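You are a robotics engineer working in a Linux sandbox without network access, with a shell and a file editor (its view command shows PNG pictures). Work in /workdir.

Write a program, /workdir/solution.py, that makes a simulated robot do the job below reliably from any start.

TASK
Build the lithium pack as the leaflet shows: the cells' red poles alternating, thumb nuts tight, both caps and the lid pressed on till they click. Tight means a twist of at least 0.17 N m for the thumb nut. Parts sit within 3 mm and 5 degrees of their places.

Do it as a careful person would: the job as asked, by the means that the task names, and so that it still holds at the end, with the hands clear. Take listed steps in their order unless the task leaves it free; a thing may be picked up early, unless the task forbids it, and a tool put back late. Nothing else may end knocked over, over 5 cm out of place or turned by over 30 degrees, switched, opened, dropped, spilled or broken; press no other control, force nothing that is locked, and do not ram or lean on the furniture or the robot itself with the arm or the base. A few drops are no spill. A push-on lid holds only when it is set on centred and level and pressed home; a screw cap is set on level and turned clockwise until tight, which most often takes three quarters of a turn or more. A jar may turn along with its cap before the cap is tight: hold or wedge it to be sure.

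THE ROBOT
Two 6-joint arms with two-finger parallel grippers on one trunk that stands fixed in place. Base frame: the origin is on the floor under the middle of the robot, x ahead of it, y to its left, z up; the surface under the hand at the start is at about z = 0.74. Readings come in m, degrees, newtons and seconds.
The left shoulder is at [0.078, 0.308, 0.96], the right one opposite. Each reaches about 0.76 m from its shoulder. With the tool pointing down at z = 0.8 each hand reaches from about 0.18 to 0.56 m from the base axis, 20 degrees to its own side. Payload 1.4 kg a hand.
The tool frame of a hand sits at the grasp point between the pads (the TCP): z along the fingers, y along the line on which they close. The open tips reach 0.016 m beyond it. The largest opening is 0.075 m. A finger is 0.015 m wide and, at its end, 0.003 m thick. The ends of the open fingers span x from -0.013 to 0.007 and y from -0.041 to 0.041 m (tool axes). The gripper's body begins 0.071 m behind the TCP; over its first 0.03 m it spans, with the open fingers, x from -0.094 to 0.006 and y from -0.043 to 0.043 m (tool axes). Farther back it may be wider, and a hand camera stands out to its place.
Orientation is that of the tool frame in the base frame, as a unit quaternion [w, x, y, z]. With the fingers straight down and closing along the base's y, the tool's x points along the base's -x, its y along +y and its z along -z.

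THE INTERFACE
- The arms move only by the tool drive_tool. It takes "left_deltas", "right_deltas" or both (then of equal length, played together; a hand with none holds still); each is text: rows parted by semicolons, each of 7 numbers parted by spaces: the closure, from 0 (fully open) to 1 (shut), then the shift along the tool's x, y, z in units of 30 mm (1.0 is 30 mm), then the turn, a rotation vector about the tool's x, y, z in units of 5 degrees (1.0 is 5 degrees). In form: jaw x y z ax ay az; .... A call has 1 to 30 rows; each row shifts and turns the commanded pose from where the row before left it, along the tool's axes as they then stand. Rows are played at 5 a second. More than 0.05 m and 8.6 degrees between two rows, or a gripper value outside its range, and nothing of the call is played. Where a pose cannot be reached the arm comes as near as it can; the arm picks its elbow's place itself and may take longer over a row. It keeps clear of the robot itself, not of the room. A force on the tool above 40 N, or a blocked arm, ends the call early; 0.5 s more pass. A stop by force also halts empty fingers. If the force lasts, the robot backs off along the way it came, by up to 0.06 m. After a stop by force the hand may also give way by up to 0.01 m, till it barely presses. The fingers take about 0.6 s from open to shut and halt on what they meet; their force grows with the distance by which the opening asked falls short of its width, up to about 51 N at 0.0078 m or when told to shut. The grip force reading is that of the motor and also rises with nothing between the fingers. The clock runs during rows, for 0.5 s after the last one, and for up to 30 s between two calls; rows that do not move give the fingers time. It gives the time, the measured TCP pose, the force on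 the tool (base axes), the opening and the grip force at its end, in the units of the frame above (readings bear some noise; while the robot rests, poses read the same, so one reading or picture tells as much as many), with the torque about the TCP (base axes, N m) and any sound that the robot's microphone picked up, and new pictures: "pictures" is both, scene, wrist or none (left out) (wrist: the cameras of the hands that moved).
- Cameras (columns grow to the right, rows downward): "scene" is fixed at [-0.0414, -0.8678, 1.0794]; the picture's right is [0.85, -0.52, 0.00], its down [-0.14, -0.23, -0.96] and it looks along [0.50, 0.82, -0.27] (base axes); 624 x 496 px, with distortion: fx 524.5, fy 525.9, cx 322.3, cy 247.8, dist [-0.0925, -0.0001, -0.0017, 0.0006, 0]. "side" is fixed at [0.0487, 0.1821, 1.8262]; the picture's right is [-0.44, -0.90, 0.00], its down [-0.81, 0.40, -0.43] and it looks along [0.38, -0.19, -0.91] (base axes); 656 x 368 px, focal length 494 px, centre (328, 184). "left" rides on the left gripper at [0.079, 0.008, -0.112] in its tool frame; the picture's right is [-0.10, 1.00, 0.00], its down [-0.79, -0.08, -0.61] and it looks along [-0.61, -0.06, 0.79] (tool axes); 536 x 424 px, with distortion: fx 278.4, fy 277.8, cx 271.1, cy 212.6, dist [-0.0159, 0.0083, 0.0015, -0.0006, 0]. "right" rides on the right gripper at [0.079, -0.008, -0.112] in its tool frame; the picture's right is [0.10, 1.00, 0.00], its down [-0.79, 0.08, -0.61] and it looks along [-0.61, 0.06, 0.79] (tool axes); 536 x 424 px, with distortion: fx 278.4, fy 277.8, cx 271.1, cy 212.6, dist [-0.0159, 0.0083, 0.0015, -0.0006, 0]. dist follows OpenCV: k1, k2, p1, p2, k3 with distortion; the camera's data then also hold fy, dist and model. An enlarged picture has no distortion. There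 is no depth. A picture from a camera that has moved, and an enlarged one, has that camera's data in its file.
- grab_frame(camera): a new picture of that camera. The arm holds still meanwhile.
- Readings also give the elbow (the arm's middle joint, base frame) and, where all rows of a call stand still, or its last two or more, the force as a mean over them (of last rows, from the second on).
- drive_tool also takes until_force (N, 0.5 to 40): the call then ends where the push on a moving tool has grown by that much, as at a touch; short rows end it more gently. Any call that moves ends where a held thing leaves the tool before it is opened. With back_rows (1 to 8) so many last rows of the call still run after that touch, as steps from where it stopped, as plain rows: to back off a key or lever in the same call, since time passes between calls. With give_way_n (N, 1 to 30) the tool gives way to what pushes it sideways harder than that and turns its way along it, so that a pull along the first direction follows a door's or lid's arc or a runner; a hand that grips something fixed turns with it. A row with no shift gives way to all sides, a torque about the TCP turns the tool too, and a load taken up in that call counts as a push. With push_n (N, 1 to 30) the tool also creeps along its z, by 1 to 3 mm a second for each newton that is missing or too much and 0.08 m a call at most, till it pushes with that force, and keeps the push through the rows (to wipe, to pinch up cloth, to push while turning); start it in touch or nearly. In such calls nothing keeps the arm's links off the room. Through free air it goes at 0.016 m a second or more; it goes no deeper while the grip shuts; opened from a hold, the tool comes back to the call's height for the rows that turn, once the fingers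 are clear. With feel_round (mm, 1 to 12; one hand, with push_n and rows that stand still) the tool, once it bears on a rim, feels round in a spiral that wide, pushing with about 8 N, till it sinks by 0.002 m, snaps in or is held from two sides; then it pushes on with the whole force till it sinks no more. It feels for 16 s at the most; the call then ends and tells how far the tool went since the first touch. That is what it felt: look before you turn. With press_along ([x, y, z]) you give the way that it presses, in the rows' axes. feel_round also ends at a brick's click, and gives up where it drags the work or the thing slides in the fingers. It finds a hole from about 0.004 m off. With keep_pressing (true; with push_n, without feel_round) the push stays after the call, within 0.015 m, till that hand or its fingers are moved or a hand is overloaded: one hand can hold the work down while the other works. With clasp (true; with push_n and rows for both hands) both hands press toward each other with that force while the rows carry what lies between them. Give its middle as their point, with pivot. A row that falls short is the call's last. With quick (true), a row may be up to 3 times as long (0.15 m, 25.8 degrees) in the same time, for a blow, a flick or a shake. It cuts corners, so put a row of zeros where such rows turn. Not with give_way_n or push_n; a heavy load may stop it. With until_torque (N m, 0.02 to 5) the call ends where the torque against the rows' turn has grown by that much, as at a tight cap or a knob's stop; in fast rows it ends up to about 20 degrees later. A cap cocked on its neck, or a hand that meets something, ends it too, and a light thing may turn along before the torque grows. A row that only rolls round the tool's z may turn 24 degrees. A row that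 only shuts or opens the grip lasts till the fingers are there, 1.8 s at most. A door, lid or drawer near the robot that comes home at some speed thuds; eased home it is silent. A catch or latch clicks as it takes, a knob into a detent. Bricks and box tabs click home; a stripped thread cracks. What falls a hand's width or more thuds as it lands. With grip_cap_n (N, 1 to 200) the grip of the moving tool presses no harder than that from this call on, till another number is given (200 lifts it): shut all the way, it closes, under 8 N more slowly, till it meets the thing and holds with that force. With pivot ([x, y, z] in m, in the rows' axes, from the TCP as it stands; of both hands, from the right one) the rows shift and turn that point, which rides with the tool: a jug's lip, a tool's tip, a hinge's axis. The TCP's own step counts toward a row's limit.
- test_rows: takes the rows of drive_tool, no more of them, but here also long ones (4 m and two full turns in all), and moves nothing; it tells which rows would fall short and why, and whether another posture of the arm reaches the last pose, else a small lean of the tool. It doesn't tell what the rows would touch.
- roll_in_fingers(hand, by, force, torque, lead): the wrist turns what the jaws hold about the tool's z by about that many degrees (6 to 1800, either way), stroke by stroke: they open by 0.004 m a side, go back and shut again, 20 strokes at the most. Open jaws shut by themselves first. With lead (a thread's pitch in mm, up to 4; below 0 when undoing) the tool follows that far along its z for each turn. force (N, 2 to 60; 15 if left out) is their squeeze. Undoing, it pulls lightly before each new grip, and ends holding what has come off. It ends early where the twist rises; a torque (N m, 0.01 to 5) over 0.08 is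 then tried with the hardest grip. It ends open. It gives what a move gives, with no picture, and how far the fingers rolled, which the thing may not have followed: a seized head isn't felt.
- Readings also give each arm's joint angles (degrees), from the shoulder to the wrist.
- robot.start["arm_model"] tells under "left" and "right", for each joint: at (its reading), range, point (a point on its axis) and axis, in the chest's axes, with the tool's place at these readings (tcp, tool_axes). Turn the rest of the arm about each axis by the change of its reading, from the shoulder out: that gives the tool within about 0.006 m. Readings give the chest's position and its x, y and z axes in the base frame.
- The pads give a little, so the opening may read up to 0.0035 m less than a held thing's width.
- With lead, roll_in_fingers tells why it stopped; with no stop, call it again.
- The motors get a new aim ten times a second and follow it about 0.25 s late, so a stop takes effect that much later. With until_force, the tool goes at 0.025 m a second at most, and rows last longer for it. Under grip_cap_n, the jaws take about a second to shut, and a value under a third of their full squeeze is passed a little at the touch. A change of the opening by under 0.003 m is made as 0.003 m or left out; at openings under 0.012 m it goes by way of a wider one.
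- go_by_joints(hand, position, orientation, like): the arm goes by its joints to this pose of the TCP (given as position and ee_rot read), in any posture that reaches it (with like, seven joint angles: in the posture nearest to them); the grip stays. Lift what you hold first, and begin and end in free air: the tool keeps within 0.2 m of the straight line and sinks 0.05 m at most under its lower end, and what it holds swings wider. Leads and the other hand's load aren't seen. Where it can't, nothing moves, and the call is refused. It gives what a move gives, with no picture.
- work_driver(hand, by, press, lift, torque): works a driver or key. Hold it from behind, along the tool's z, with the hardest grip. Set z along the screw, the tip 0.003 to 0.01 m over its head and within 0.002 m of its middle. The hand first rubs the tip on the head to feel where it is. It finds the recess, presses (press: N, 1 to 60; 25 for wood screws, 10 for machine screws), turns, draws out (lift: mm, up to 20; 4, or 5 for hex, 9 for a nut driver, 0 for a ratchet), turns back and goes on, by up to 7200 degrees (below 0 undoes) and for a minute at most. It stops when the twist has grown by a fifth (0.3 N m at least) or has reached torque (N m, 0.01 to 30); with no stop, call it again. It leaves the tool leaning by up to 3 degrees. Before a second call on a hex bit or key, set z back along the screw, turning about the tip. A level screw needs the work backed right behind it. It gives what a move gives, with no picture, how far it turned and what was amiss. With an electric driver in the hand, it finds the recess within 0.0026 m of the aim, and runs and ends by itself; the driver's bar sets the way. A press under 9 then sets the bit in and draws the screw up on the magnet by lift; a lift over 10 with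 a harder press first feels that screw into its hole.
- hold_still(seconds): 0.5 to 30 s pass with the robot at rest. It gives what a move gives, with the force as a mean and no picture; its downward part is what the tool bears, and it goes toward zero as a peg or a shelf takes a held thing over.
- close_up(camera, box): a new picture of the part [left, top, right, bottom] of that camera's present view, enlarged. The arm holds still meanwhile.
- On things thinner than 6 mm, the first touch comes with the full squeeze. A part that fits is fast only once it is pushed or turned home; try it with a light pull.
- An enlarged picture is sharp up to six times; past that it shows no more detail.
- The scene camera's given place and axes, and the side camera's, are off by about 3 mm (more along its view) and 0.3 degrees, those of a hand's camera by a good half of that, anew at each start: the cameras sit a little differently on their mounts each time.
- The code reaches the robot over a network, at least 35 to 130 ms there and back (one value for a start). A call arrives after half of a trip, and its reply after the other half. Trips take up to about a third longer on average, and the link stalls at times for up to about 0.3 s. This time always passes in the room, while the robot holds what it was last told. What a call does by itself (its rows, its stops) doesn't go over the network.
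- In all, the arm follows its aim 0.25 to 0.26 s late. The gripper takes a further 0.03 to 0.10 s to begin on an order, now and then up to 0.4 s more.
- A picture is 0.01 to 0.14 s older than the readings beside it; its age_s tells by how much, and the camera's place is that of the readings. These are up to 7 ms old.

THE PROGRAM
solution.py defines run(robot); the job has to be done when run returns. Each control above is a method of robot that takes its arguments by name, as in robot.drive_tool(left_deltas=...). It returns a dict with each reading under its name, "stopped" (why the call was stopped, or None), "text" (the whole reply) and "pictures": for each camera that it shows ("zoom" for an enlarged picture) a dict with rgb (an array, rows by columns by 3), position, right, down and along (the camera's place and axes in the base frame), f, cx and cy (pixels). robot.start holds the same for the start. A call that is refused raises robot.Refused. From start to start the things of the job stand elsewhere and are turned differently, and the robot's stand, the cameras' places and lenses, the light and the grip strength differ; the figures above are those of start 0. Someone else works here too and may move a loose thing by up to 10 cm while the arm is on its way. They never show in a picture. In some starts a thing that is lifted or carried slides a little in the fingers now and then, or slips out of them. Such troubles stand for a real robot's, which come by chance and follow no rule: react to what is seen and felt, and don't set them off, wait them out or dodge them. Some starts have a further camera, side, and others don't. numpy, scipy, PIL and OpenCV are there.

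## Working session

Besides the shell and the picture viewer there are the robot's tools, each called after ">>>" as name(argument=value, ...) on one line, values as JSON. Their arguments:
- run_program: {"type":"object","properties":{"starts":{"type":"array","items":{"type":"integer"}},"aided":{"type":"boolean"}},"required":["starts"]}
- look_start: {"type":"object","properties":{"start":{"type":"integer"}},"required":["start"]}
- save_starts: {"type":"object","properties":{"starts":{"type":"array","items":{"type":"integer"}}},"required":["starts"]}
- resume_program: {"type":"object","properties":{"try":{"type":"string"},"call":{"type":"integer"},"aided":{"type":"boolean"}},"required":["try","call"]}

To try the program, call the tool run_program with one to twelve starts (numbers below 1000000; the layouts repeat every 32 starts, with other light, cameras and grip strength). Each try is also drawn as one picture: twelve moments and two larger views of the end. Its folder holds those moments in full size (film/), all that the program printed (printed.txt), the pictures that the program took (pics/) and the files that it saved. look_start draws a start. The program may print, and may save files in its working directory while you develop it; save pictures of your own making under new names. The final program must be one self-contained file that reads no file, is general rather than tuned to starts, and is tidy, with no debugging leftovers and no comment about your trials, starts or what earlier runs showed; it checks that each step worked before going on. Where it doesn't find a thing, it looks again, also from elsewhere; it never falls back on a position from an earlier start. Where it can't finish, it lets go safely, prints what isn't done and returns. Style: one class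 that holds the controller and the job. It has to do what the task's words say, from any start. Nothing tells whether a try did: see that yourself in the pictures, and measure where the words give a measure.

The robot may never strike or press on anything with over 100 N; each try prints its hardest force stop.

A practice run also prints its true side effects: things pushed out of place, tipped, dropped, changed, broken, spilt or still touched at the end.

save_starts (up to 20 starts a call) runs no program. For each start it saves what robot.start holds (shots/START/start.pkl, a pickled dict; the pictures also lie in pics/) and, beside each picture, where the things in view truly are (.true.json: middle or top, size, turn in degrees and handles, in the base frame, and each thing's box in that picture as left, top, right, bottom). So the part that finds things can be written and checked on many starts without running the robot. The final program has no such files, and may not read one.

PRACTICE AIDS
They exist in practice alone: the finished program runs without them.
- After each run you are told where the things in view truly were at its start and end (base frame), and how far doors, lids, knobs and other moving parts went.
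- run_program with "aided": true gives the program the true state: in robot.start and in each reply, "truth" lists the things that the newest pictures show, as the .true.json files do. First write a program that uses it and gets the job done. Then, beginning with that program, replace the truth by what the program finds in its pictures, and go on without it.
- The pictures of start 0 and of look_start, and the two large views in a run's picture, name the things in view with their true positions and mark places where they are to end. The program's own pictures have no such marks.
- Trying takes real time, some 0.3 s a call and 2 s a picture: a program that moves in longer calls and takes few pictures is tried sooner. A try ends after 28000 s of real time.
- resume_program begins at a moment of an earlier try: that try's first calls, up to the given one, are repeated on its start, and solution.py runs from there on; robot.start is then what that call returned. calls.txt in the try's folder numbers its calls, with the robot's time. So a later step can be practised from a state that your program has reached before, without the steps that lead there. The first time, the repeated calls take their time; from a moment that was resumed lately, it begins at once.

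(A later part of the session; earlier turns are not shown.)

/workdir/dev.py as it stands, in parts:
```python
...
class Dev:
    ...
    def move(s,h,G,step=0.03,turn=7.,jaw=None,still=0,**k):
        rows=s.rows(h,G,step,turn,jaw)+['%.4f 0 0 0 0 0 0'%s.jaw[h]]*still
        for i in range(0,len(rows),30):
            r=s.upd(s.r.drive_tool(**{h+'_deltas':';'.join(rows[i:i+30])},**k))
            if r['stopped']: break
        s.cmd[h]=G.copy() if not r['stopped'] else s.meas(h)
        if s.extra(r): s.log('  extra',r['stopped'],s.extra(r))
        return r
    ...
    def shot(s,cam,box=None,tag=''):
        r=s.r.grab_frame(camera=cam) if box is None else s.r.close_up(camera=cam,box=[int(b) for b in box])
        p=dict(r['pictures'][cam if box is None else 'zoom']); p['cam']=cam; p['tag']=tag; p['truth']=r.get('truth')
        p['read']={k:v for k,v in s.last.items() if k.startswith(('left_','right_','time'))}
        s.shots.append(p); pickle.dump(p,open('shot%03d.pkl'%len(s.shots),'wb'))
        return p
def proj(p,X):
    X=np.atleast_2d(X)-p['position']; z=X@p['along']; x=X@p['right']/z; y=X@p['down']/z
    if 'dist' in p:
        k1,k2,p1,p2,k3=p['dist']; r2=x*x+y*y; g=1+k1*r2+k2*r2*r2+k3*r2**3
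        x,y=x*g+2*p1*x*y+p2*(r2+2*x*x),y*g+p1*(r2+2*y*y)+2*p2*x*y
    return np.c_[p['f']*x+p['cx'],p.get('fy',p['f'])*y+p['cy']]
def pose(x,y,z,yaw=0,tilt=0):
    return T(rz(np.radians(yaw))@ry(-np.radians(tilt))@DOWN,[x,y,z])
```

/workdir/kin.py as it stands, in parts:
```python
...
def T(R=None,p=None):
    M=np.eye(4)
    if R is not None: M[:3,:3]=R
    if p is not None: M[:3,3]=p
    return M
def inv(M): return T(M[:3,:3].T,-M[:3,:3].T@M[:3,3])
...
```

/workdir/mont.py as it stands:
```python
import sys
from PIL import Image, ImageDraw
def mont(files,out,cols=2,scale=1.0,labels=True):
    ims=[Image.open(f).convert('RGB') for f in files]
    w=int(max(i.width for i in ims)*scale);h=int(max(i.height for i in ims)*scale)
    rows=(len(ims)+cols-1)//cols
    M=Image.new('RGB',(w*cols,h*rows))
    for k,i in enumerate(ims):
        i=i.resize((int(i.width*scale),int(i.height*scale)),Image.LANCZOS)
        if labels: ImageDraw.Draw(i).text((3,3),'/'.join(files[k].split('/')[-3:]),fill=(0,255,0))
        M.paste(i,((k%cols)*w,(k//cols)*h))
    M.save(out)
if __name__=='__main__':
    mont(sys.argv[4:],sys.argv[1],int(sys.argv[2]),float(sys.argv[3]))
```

View /workdir/tmp/a.png

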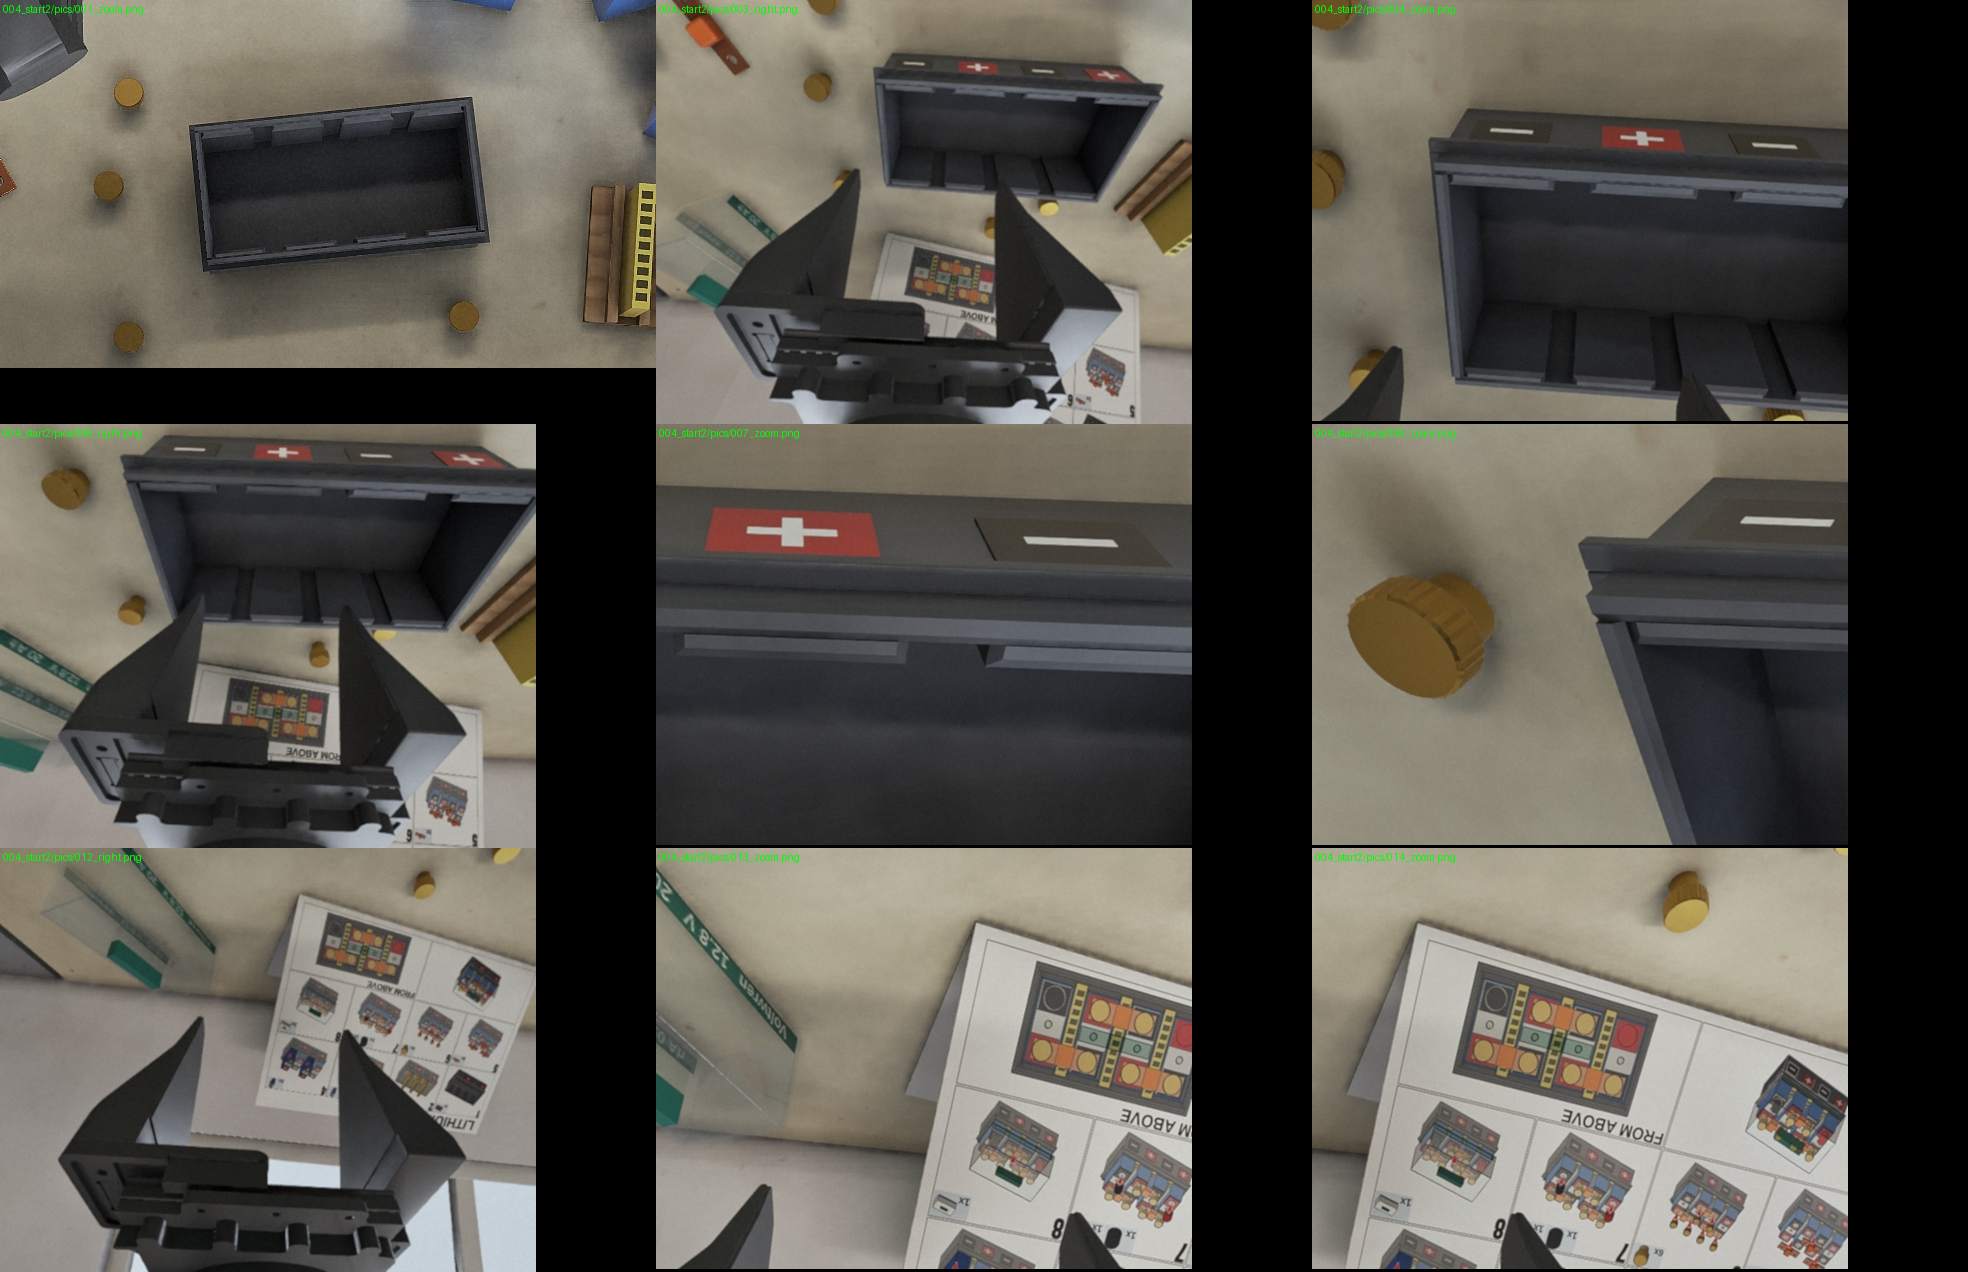

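View /workdir/tmp/b.png

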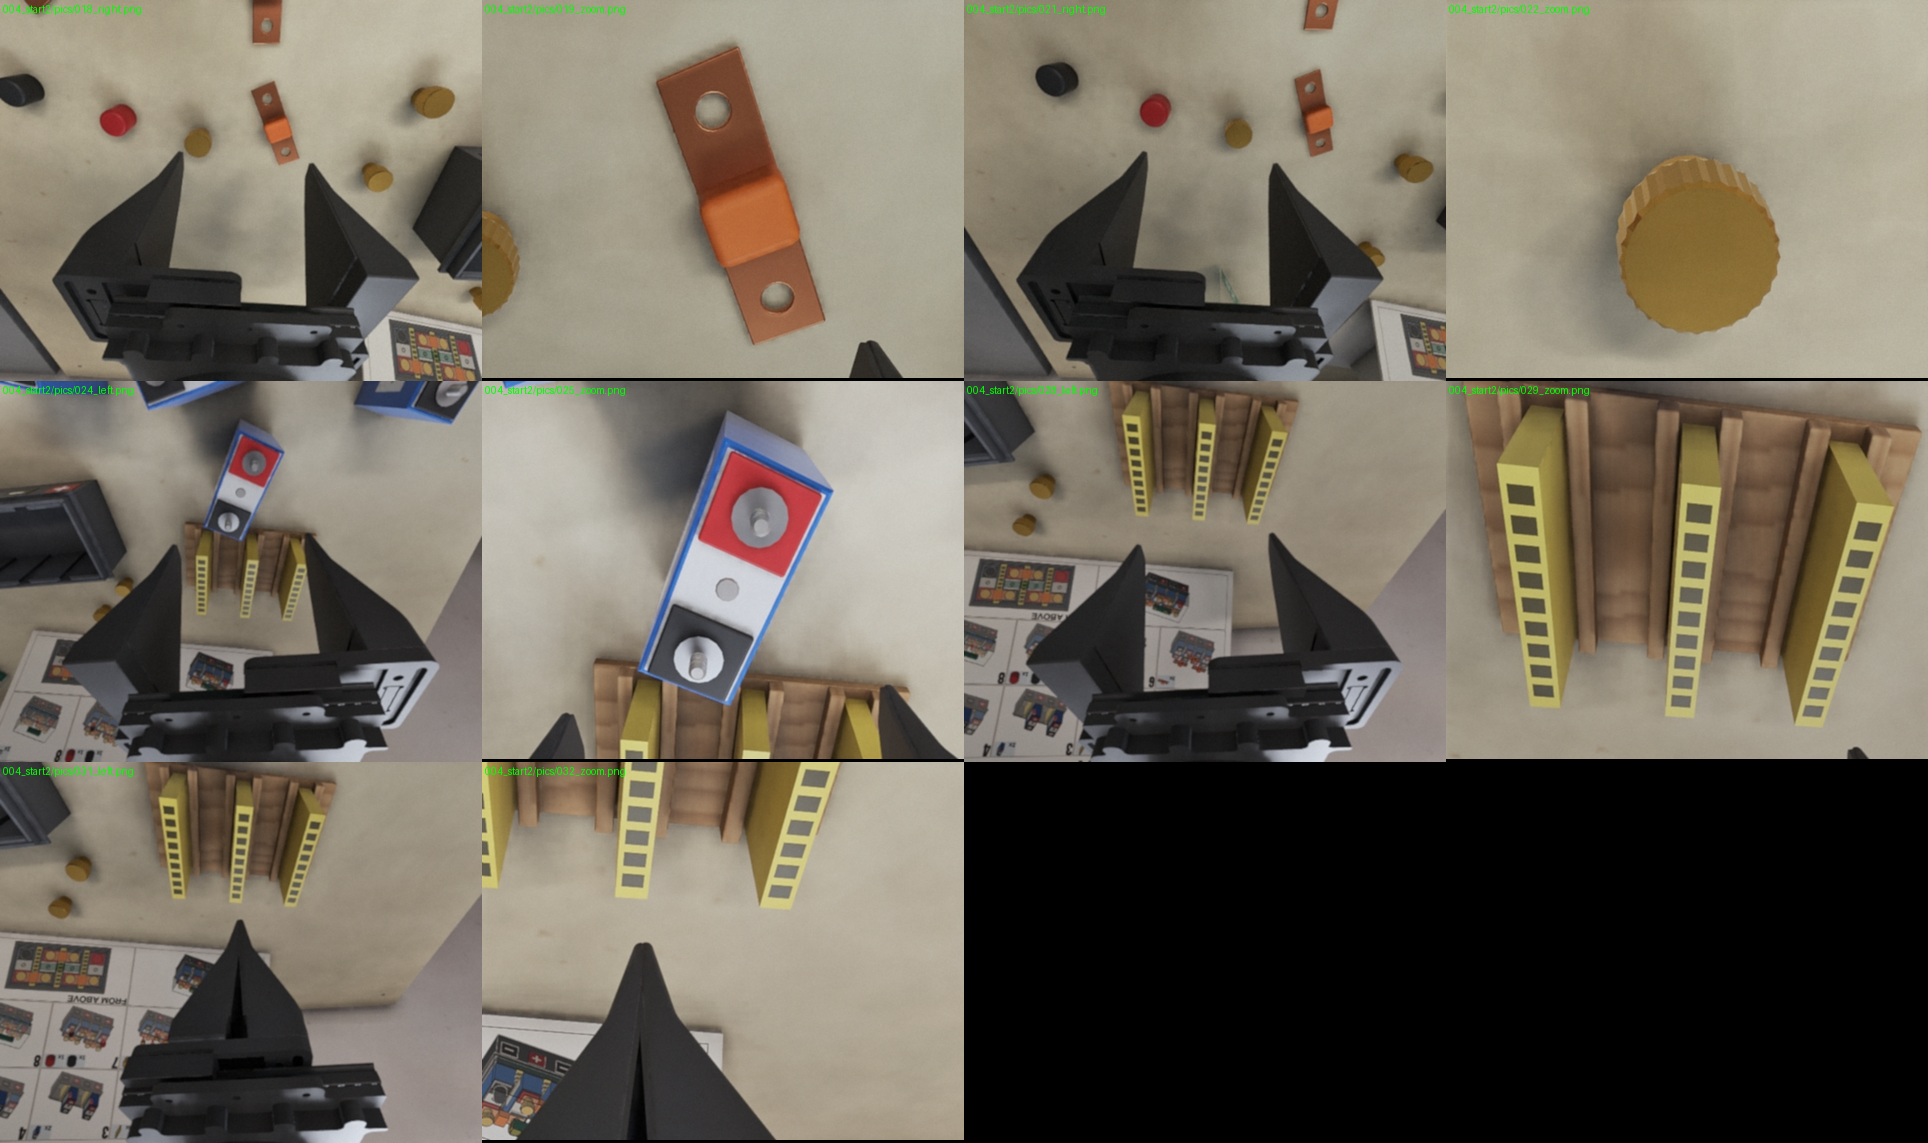

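```bash
cd /workdir; cat > solution.py <<'E'
import sys; sys.path.insert(0,'/workdir')
from dev import *
def run(robot):
    d=Dev(robot)
    tr=robot.start['truth']
    sc=robot.start['pictures']['scene']
    def zoom(cam,p,X,size,tag):
        u=proj(p,X)[0]; hgt,w=p['rgb'].shape[:2]; a=size/2; b=a*hgt/w
        u=np.clip(u,[a,b],[w-a,hgt-b])
        d.shot(cam,[u[0]-a,u[1]-b,u[0]+a,u[1]+b],tag)
    h='right'
    P=np.array([0.33,-0.42,1.0]); v=P-sc['position']; az=np.degrees(np.arctan2(v[1],v[0]))
    for yaw in (az-90,az):
        d.move(h,pose(*P,yaw),jaw=0.,still=3); zoom('scene',sc,P+[0,0,0.08],330,'grip'); zoom('scene',sc,P+[0,0,0.03],140,'grip')
    d.move(h,d.cmd[h],jaw=1.); zoom('scene',sc,P+[0,0,0.03],140,'grip')
    d.move(h,pose(0.3,-0.3,0.98,0),jaw=0.)
    # low hand-camera views
    n=np.array(tr[13]['centre'])
    d.move(h,pose(0.47,-0.40,0.83,0,40))
    p=d.shot(h); d.shot(h,[140,20,400,226])
    d.move(h,pose(0.44,-0.12,0.9,20,40)); d.move(h,pose(0.44,-0.12,0.84,20,40))
    p=d.shot(h); d.shot(h,[140,20,400,226])
    h='left'
    d.move(h,pose(0.60,0.32,0.93,0,35)); d.move(h,pose(0.62,0.32,0.89,0,40)); p=d.shot(h); d.shot(h,[170,80,370,238])
E

```

```text
(no output)
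```

>>> run_program(starts=[0], aided=true)

```text
start 0: the program ran to its end; ended at 20 s after 20 calls; force stops 0; side effects: none; picture: runs/005_start0/film.png
truly, at the start (base frame, m): cell case middle [0.519, -0.096, 0.774], turned -17.0 degrees; lithium cell middle [0.314, 0.438, 0.798], turned 137.0 degrees; lithium cell middle [0.318, 0.1, 0.798], turned 85.0 degrees; lithium cell middle [0.332, 0.303, 0.798], turned 111.0 degrees; lithium cell middle [0.652, 0.307, 0.798], turned -144.0 degrees; air spacer middle [0.462, 0.273, 0.779], turned -89.0 degrees; air spacer middle [0.464, 0.218, 0.779], turned -89.0 degrees; air spacer middle [0.465, 0.163, 0.779], turned -89.0 degrees; bus bar middle [0.314, -0.076, 0.747], turned -120.0 degrees; bus bar middle [0.366, -0.344, 0.747], turned -146.0 degrees; bus bar middle [0.457, -0.28, 0.747], turned 169.0 degrees; thumb nut middle [0.483, 0.092, 0.752], turned 167.0 degrees; thumb nut middle [0.467, -0.342, 0.752], turned 57.0 degrees; thumb nut middle [0.293, -0.362, 0.752], turned 134.0 degrees; thumb nut middle [0.375, 0.0, 0.752], turned 110.0 degrees; thumb nut middle [0.288, -0.212, 0.752], turned -7.0 degrees
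truly, at the end (base frame, m): cell case middle [0.519, -0.096, 0.774], turned -17.0 degrees; lithium cell middle [0.314, 0.438, 0.798], turned 137.0 degrees; lithium cell middle [0.318, 0.1, 0.798], turned 85.0 degrees; lithium cell middle [0.332, 0.303, 0.798], turned 111.0 degrees; lithium cell middle [0.652, 0.307, 0.798], turned -144.0 degrees; air spacer middle [0.462, 0.273, 0.779], turned -89.0 degrees; air spacer middle [0.464, 0.218, 0.779], turned -89.0 degrees; air spacer middle [0.465, 0.163, 0.779], turned -89.0 degrees; bus bar middle [0.314, -0.076, 0.747], turned -120.0 degrees; bus bar middle [0.366, -0.344, 0.747], turned -146.0 degrees; bus bar middle [0.457, -0.28, 0.747], turned 169.0 degrees; thumb nut middle [0.483, 0.092, 0.752], turned 167.0 degrees; thumb nut middle [0.467, -0.342, 0.752], turned 57.0 degrees; thumb nut middle [0.293, -0.362, 0.752], turned 134.0 degrees; thumb nut middle [0.375, 0.0, 0.752], turned 110.0 degrees; thumb nut middle [0.288, -0.212, 0.752], turned -7.0 degrees
```

```bash
cd /workdir; cat runs/005*/log.txt; python3 mont.py tmp/a.png 3 1 $(ls runs/005*/pics/*.png | grep -v 000_)
```

```text
(no output)
```

View /workdir/tmp/a.png

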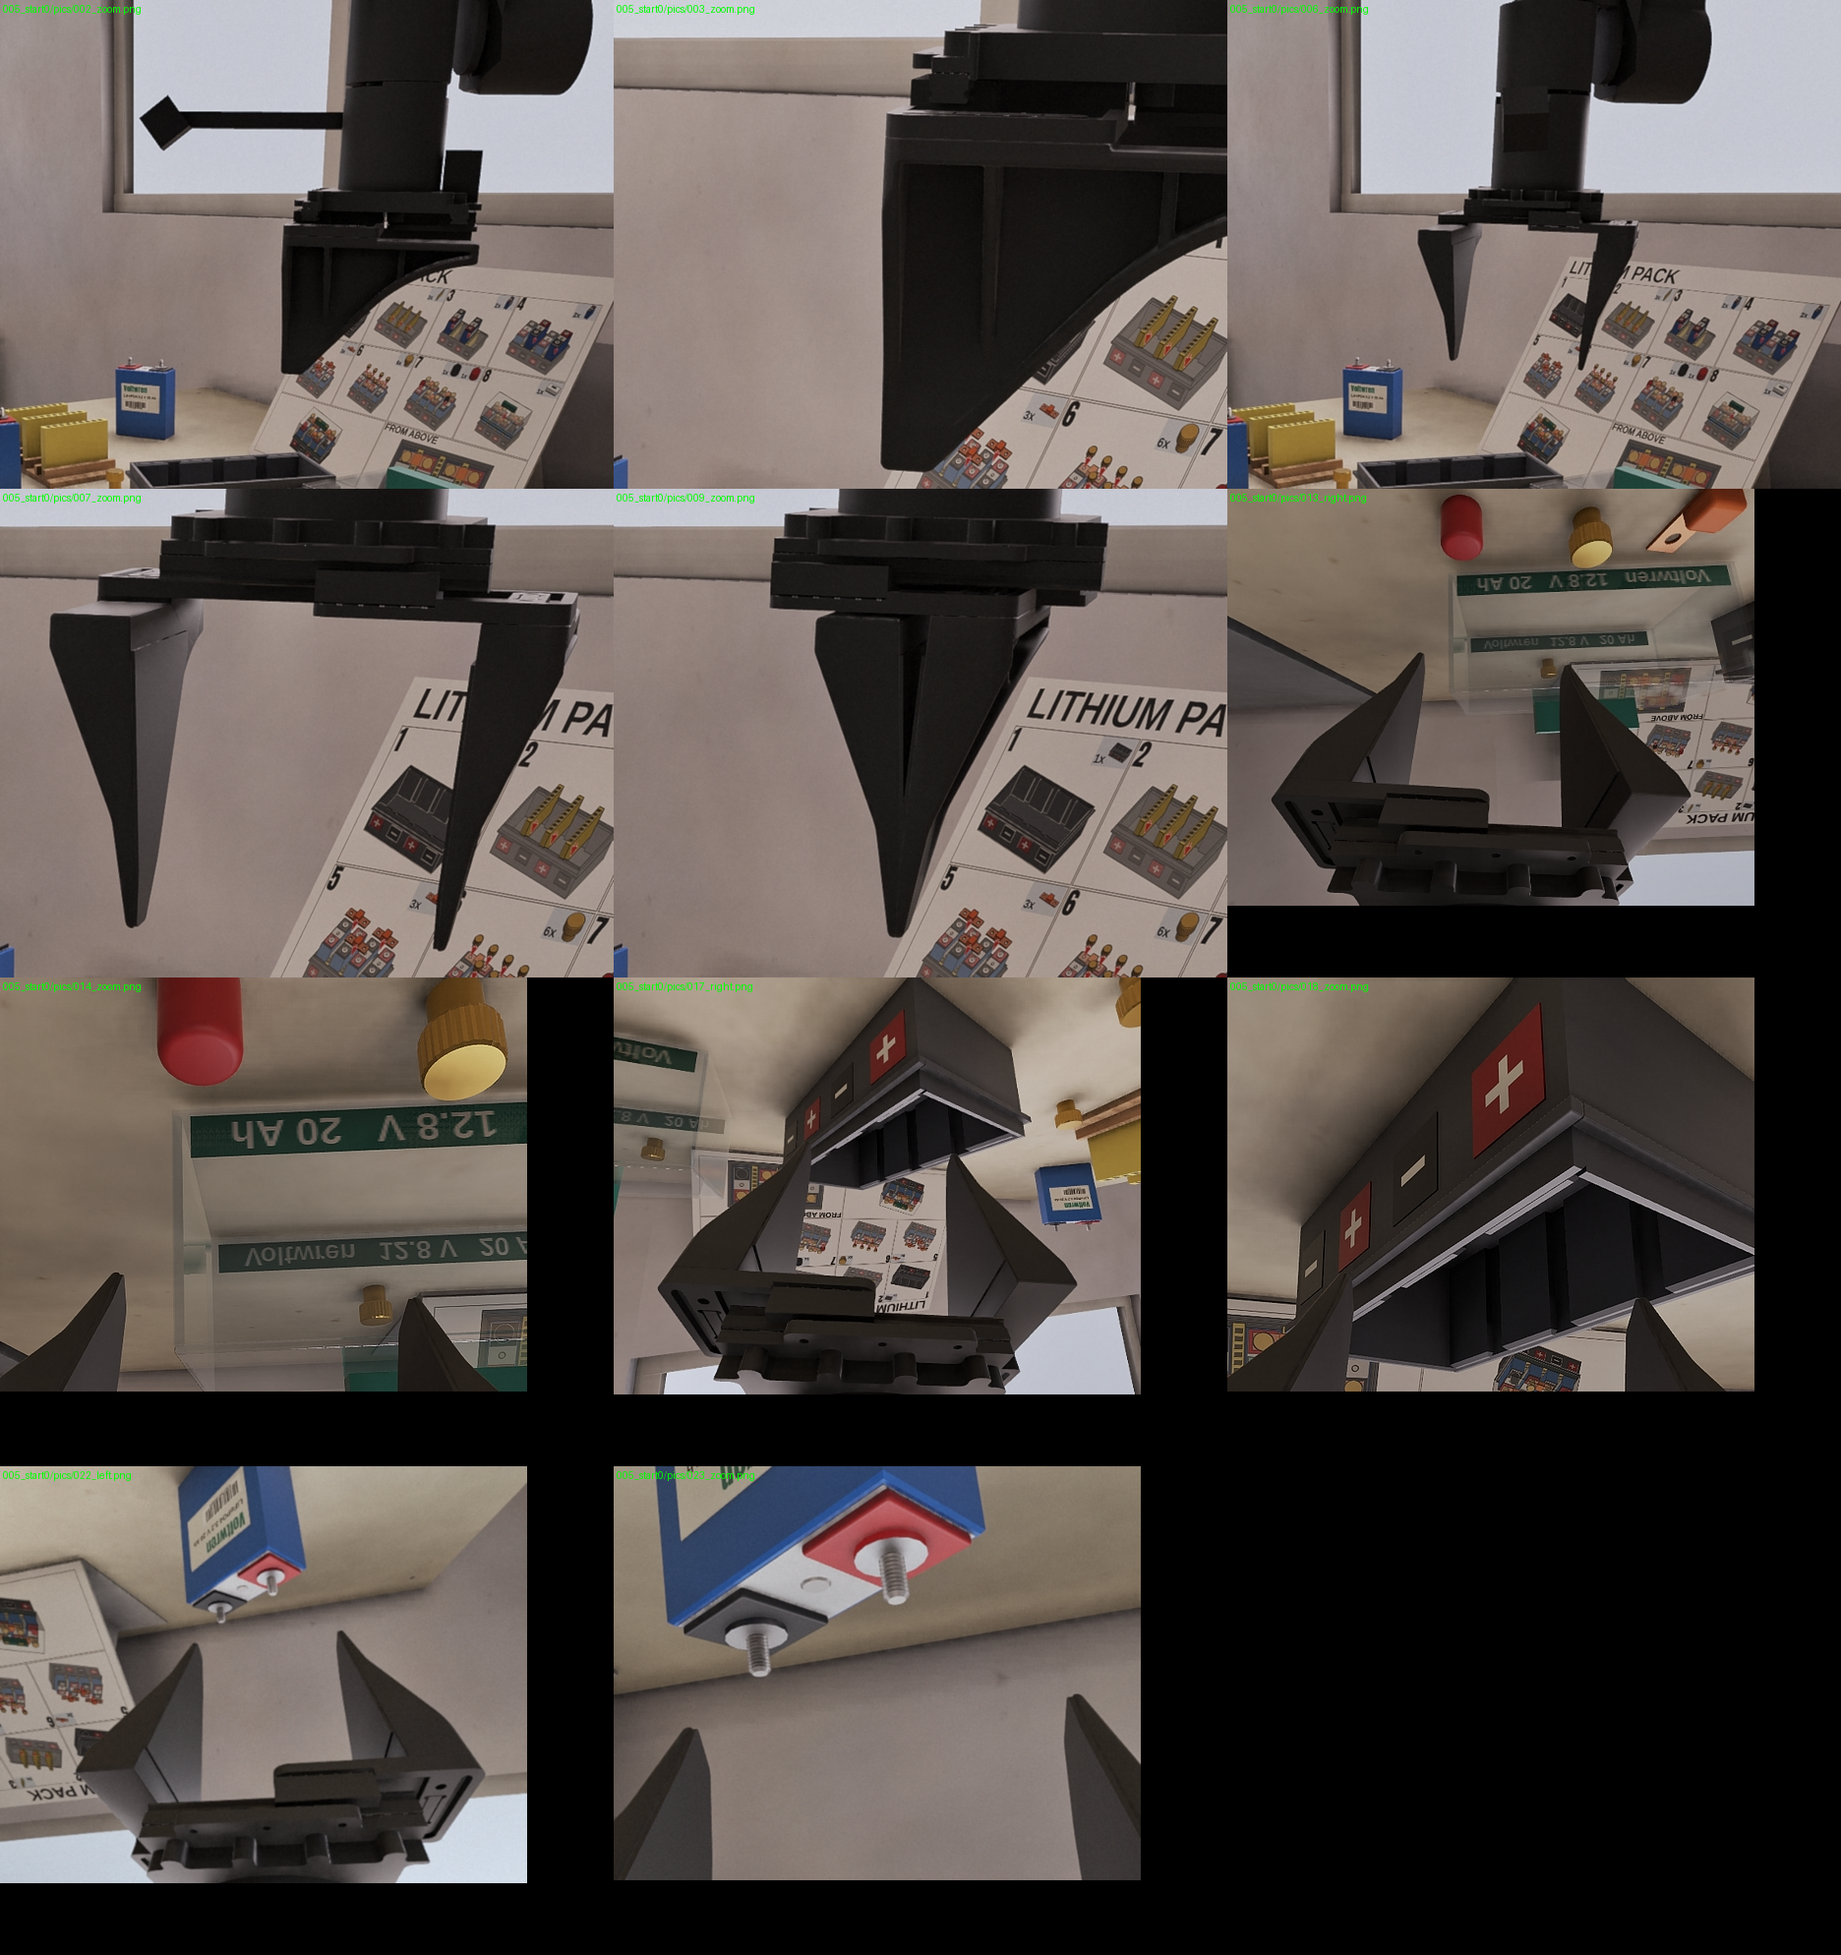

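```bash
mkdir -p /workdir/lab; cd /workdir
cat > lab/vis0.py <<'E'
import sys; sys.path.insert(0,'/workdir')
import numpy as np, cv2, pickle, glob
from kin import *
from types import SimpleNamespace as NS
def loft(low,high,paint):
    V=np.vstack([low,high]).astype(float)/1000; n=len(low); i=np.arange(n); j=(i+1)%n
    N=np.vstack([np.cross(V[j+n]-V[i],V[i+n]-V[j]),np.cross(V[:n],V[j]).sum(0),np.cross(V[n:],V[j+n]).sum(0)])
    N/=np.linalg.norm(N,axis=1)[:,None]
    on=np.vstack([(V[i]+V[j]+V[i+n]+V[j+n])/4,V[0],V[n]])
    N*=np.sign(((on-V.mean(0))*N).sum(1))[:,None]
    E=np.vstack([np.c_[i,j,i,0*i+n],np.c_[i+n,j+n,i,0*i+n+1],np.c_[i,i+n,i,(i-1)%n]])
    return NS(V=V,N=N,d=(on*N).sum(1),E=E,paint=paint)
def rect(x0,x1,y0,y1,z): return [(x0,y0,z),(x1,y0,z),(x1,y1,z),(x0,y1,z)]
def box(x,y,z0,z1,paint,cx=0,cy=0,taper=0):
    return loft(rect(cx-x/2,cx+x/2,cy-y/2,cy+y/2,z0),rect(cx-x/2+taper,cx+x/2-taper,cy-y/2+taper,cy+y/2-taper,z1),paint)
def drum(d,z0,z1,paint,cx=0,cy=0,d1=None,n=24):
    a=np.arange(n)*2*np.pi/n
    ring=lambda d,z:np.c_[cx+d/2*np.cos(a),cy+d/2*np.sin(a),0*a+z]
    return loft(ring(d,z0),ring(d1 or d,z1),paint)
def view(p):
    rgb=p['rgb']; K=np.array([[p['f'],0,p['cx']-.5],[0,p.get('fy',p['f']),p['cy']-.5],[0,0,1]])
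    if 'dist' in p: rgb=cv2.undistort(rgb,K,np.array(p['dist'],float))
    U,_,V=np.linalg.svd(np.c_[p['right'],p['down'],p['along']])
    return NS(rgb=rgb,K=K,C=T(U@V,p['position']),raw=p)
def app(M,X): return X@M[:3,:3].T+M[:3,3]
def pix(K,X): return X[...,:2]/X[...,2:]*[K[0,0],K[1,1]]+K[:2,2]
def render(v,items):
    """items: (solids, camera<-thing)"""
    H,W=v.rgb.shape[:2]; K=v.K
    near=np.zeros((H,W),np.float32); lab=np.full((H,W),-1,np.int16); tab=[]
    xs=((np.arange(W)-K[0,2])/K[0,0]).astype(np.float32); ys=((np.arange(H)-K[1,2])/K[1,1]).astype(np.float32)
    for ti,(solids,M) in enumerate(items):
        for si,s in enumerate(solids):
            tab.append((ti,si,s.paint))
            X=app(M,s.V)
            if X[:,2].min()<0.01: continue
            u=pix(K,X); lo=np.maximum(np.floor(u.min(0)),0).astype(int); hi=np.minimum(np.ceil(u.max(0))+1,[W,H]).astype(int)
            if (hi<=lo).any(): continue
            m=np.zeros(hi[::-1]-lo[::-1],np.uint8)
            cv2.fillConvexPoly(m,cv2.convexHull(np.round((u-lo)*16).astype(np.int32)),1,shift=4)
            N=s.N@M[:3,:3].T; d=s.d+N@M[:3,3]; fr=d<-1e-6
            if not fr.any(): continue
            A=(N[fr]/d[fr,None]).astype(np.float32)
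            w=(A[:,0,None,None]*xs[lo[0]:hi[0]]+(A[:,1,None]*ys[lo[1]:hi[1]]+A[:,2,None])[:,:,None]).min(0)
            w=np.maximum(w,1/X[:,2].max())
            win=np.s_[lo[1]:hi[1],lo[0]:hi[0]]
            m=(m>0)&(w>near[win]); near[win][m]=w[m]; lab[win][m]=len(tab)-1
    return lab,near,tab
def samples(v,solids,M,near,gap=5):
    H,W=v.rgb.shape[:2]; eye=inv(M)[:3,3]; out=[]
    for si,s in enumerate(solids):
        fr=s.N@eye>s.d; a,b=fr[s.E[:,2]],fr[s.E[:,3]]
        keep=(a!=b)|(a&b&((s.N[s.E[:,2]]*s.N[s.E[:,3]]).sum(1)<0.85))
        X=app(M,s.V)
        if X[:,2].min()<0.01: continue
        u=pix(v.K,X); E=s.E[keep]
        L=np.linalg.norm(u[E[:,0]]-u[E[:,1]],axis=1); n=np.clip(np.round(L/gap),1,150).astype(int)*(L>1)
        e=np.repeat(np.arange(len(E)),n); t=(np.arange(n.sum())-np.repeat(np.cumsum(n)-n,n)+.5)/n[e]
        tg=(u[E[e,1]]-u[E[e,0]])/L[e,None]
        out.append(np.c_[0*e+si,E[e,0],E[e,1],t,s.V[E[e,0]]*(1-t[:,None])+s.V[E[e,1]]*t[:,None],-tg[:,1],tg[:,0]])
    if not out: return np.zeros((0,9))
    o=np.vstack(out); X=app(M,o[:,4:7]); u=pix(v.K,X)
    ok=(u>3).all(1)&(u<[W-4,H-4]).all(1); o,X,u=o[ok],X[ok],u[ok]
    def depth(k):
        w=np.round(u+k*o[:,7:9]).astype(int); return 1/np.maximum(near[w[:,1],w[:,0]],1e-3)
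    vis=np.maximum(depth(1.2),depth(-1.2))>X[:,2]-(0.0004+1.5*X[:,2]/v.K[0,0])
    return o[vis]
def overlay(v,items,out=None,scale=2,crop=None,col=(0,255,0)):
    lab,near,tab=render(v,items)
    im=cv2.resize(np.clip(255*(v.rgb/255.)**0.7,0,255).astype(np.uint8),None,fx=scale,fy=scale,interpolation=cv2.INTER_CUBIC)
    for solids,M in items:
        o=samples(v,solids,M,near,gap=4)
        for u in pix(v.K,app(M,o[:,4:7])):
            x,y=np.round((u+.5)*scale-.5).astype(int); im[y,x]=col
    if crop: im=im[crop[1]*scale:crop[3]*scale,crop[0]*scale:crop[2]*scale]
    if out: cv2.imwrite(out,im[...,::-1])
    return im
def shots(run): return [view(pickle.load(open(f,'rb'))) for f in sorted(glob.glob(f'/workdir/runs/{run}/shot*.pkl'))]
def grid(v,out,crop,scale=3,gamma=0.6):
    x0,y0,x1,y1=crop
    im=cv2.resize(np.clip(255*(v.rgb[y0:y1,x0:x1]/255.)**gamma,0,255).astype(np.uint8),None,fx=scale,fy=scale,interpolation=cv2.INTER_CUBIC)
    if out: cv2.imwrite(out,im[...,::-1])
    return im
E
cd lab; python3 - <<'E'
from vis0 import *
S=shots('005_start0'); S2=shots('004_start2')
for i,s in enumerate(S): print(i,s.raw['cam'],s.raw['tag'],s.K[0,0])
a=grid(S[8],None,(0,0,536,421),2,0.5); b=grid(S2[5],None,(0,0,536,421),2,0.5); c=grid(S2[4],None,(0,0,536,421),2,0.5); d=grid(S2[0],None,(160,70,517,350),3,0.5)
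d=cv2.resize(d,(1072,842))
cv2.imwrite('../tmp/a.png',np.vstack([np.hstack([a,b]),np.hstack([c,d])])[...,::-1])
E
```

```text
0 scene grip 955.3
1 scene grip 2288.3
2 scene grip 955.3
3 scene grip 2288.3
4 scene grip 2288.3
5 right  278.4
6 right  562.0
7 right  278.4
8 right  562.0
9 left  278.4
10 left  735.9
```

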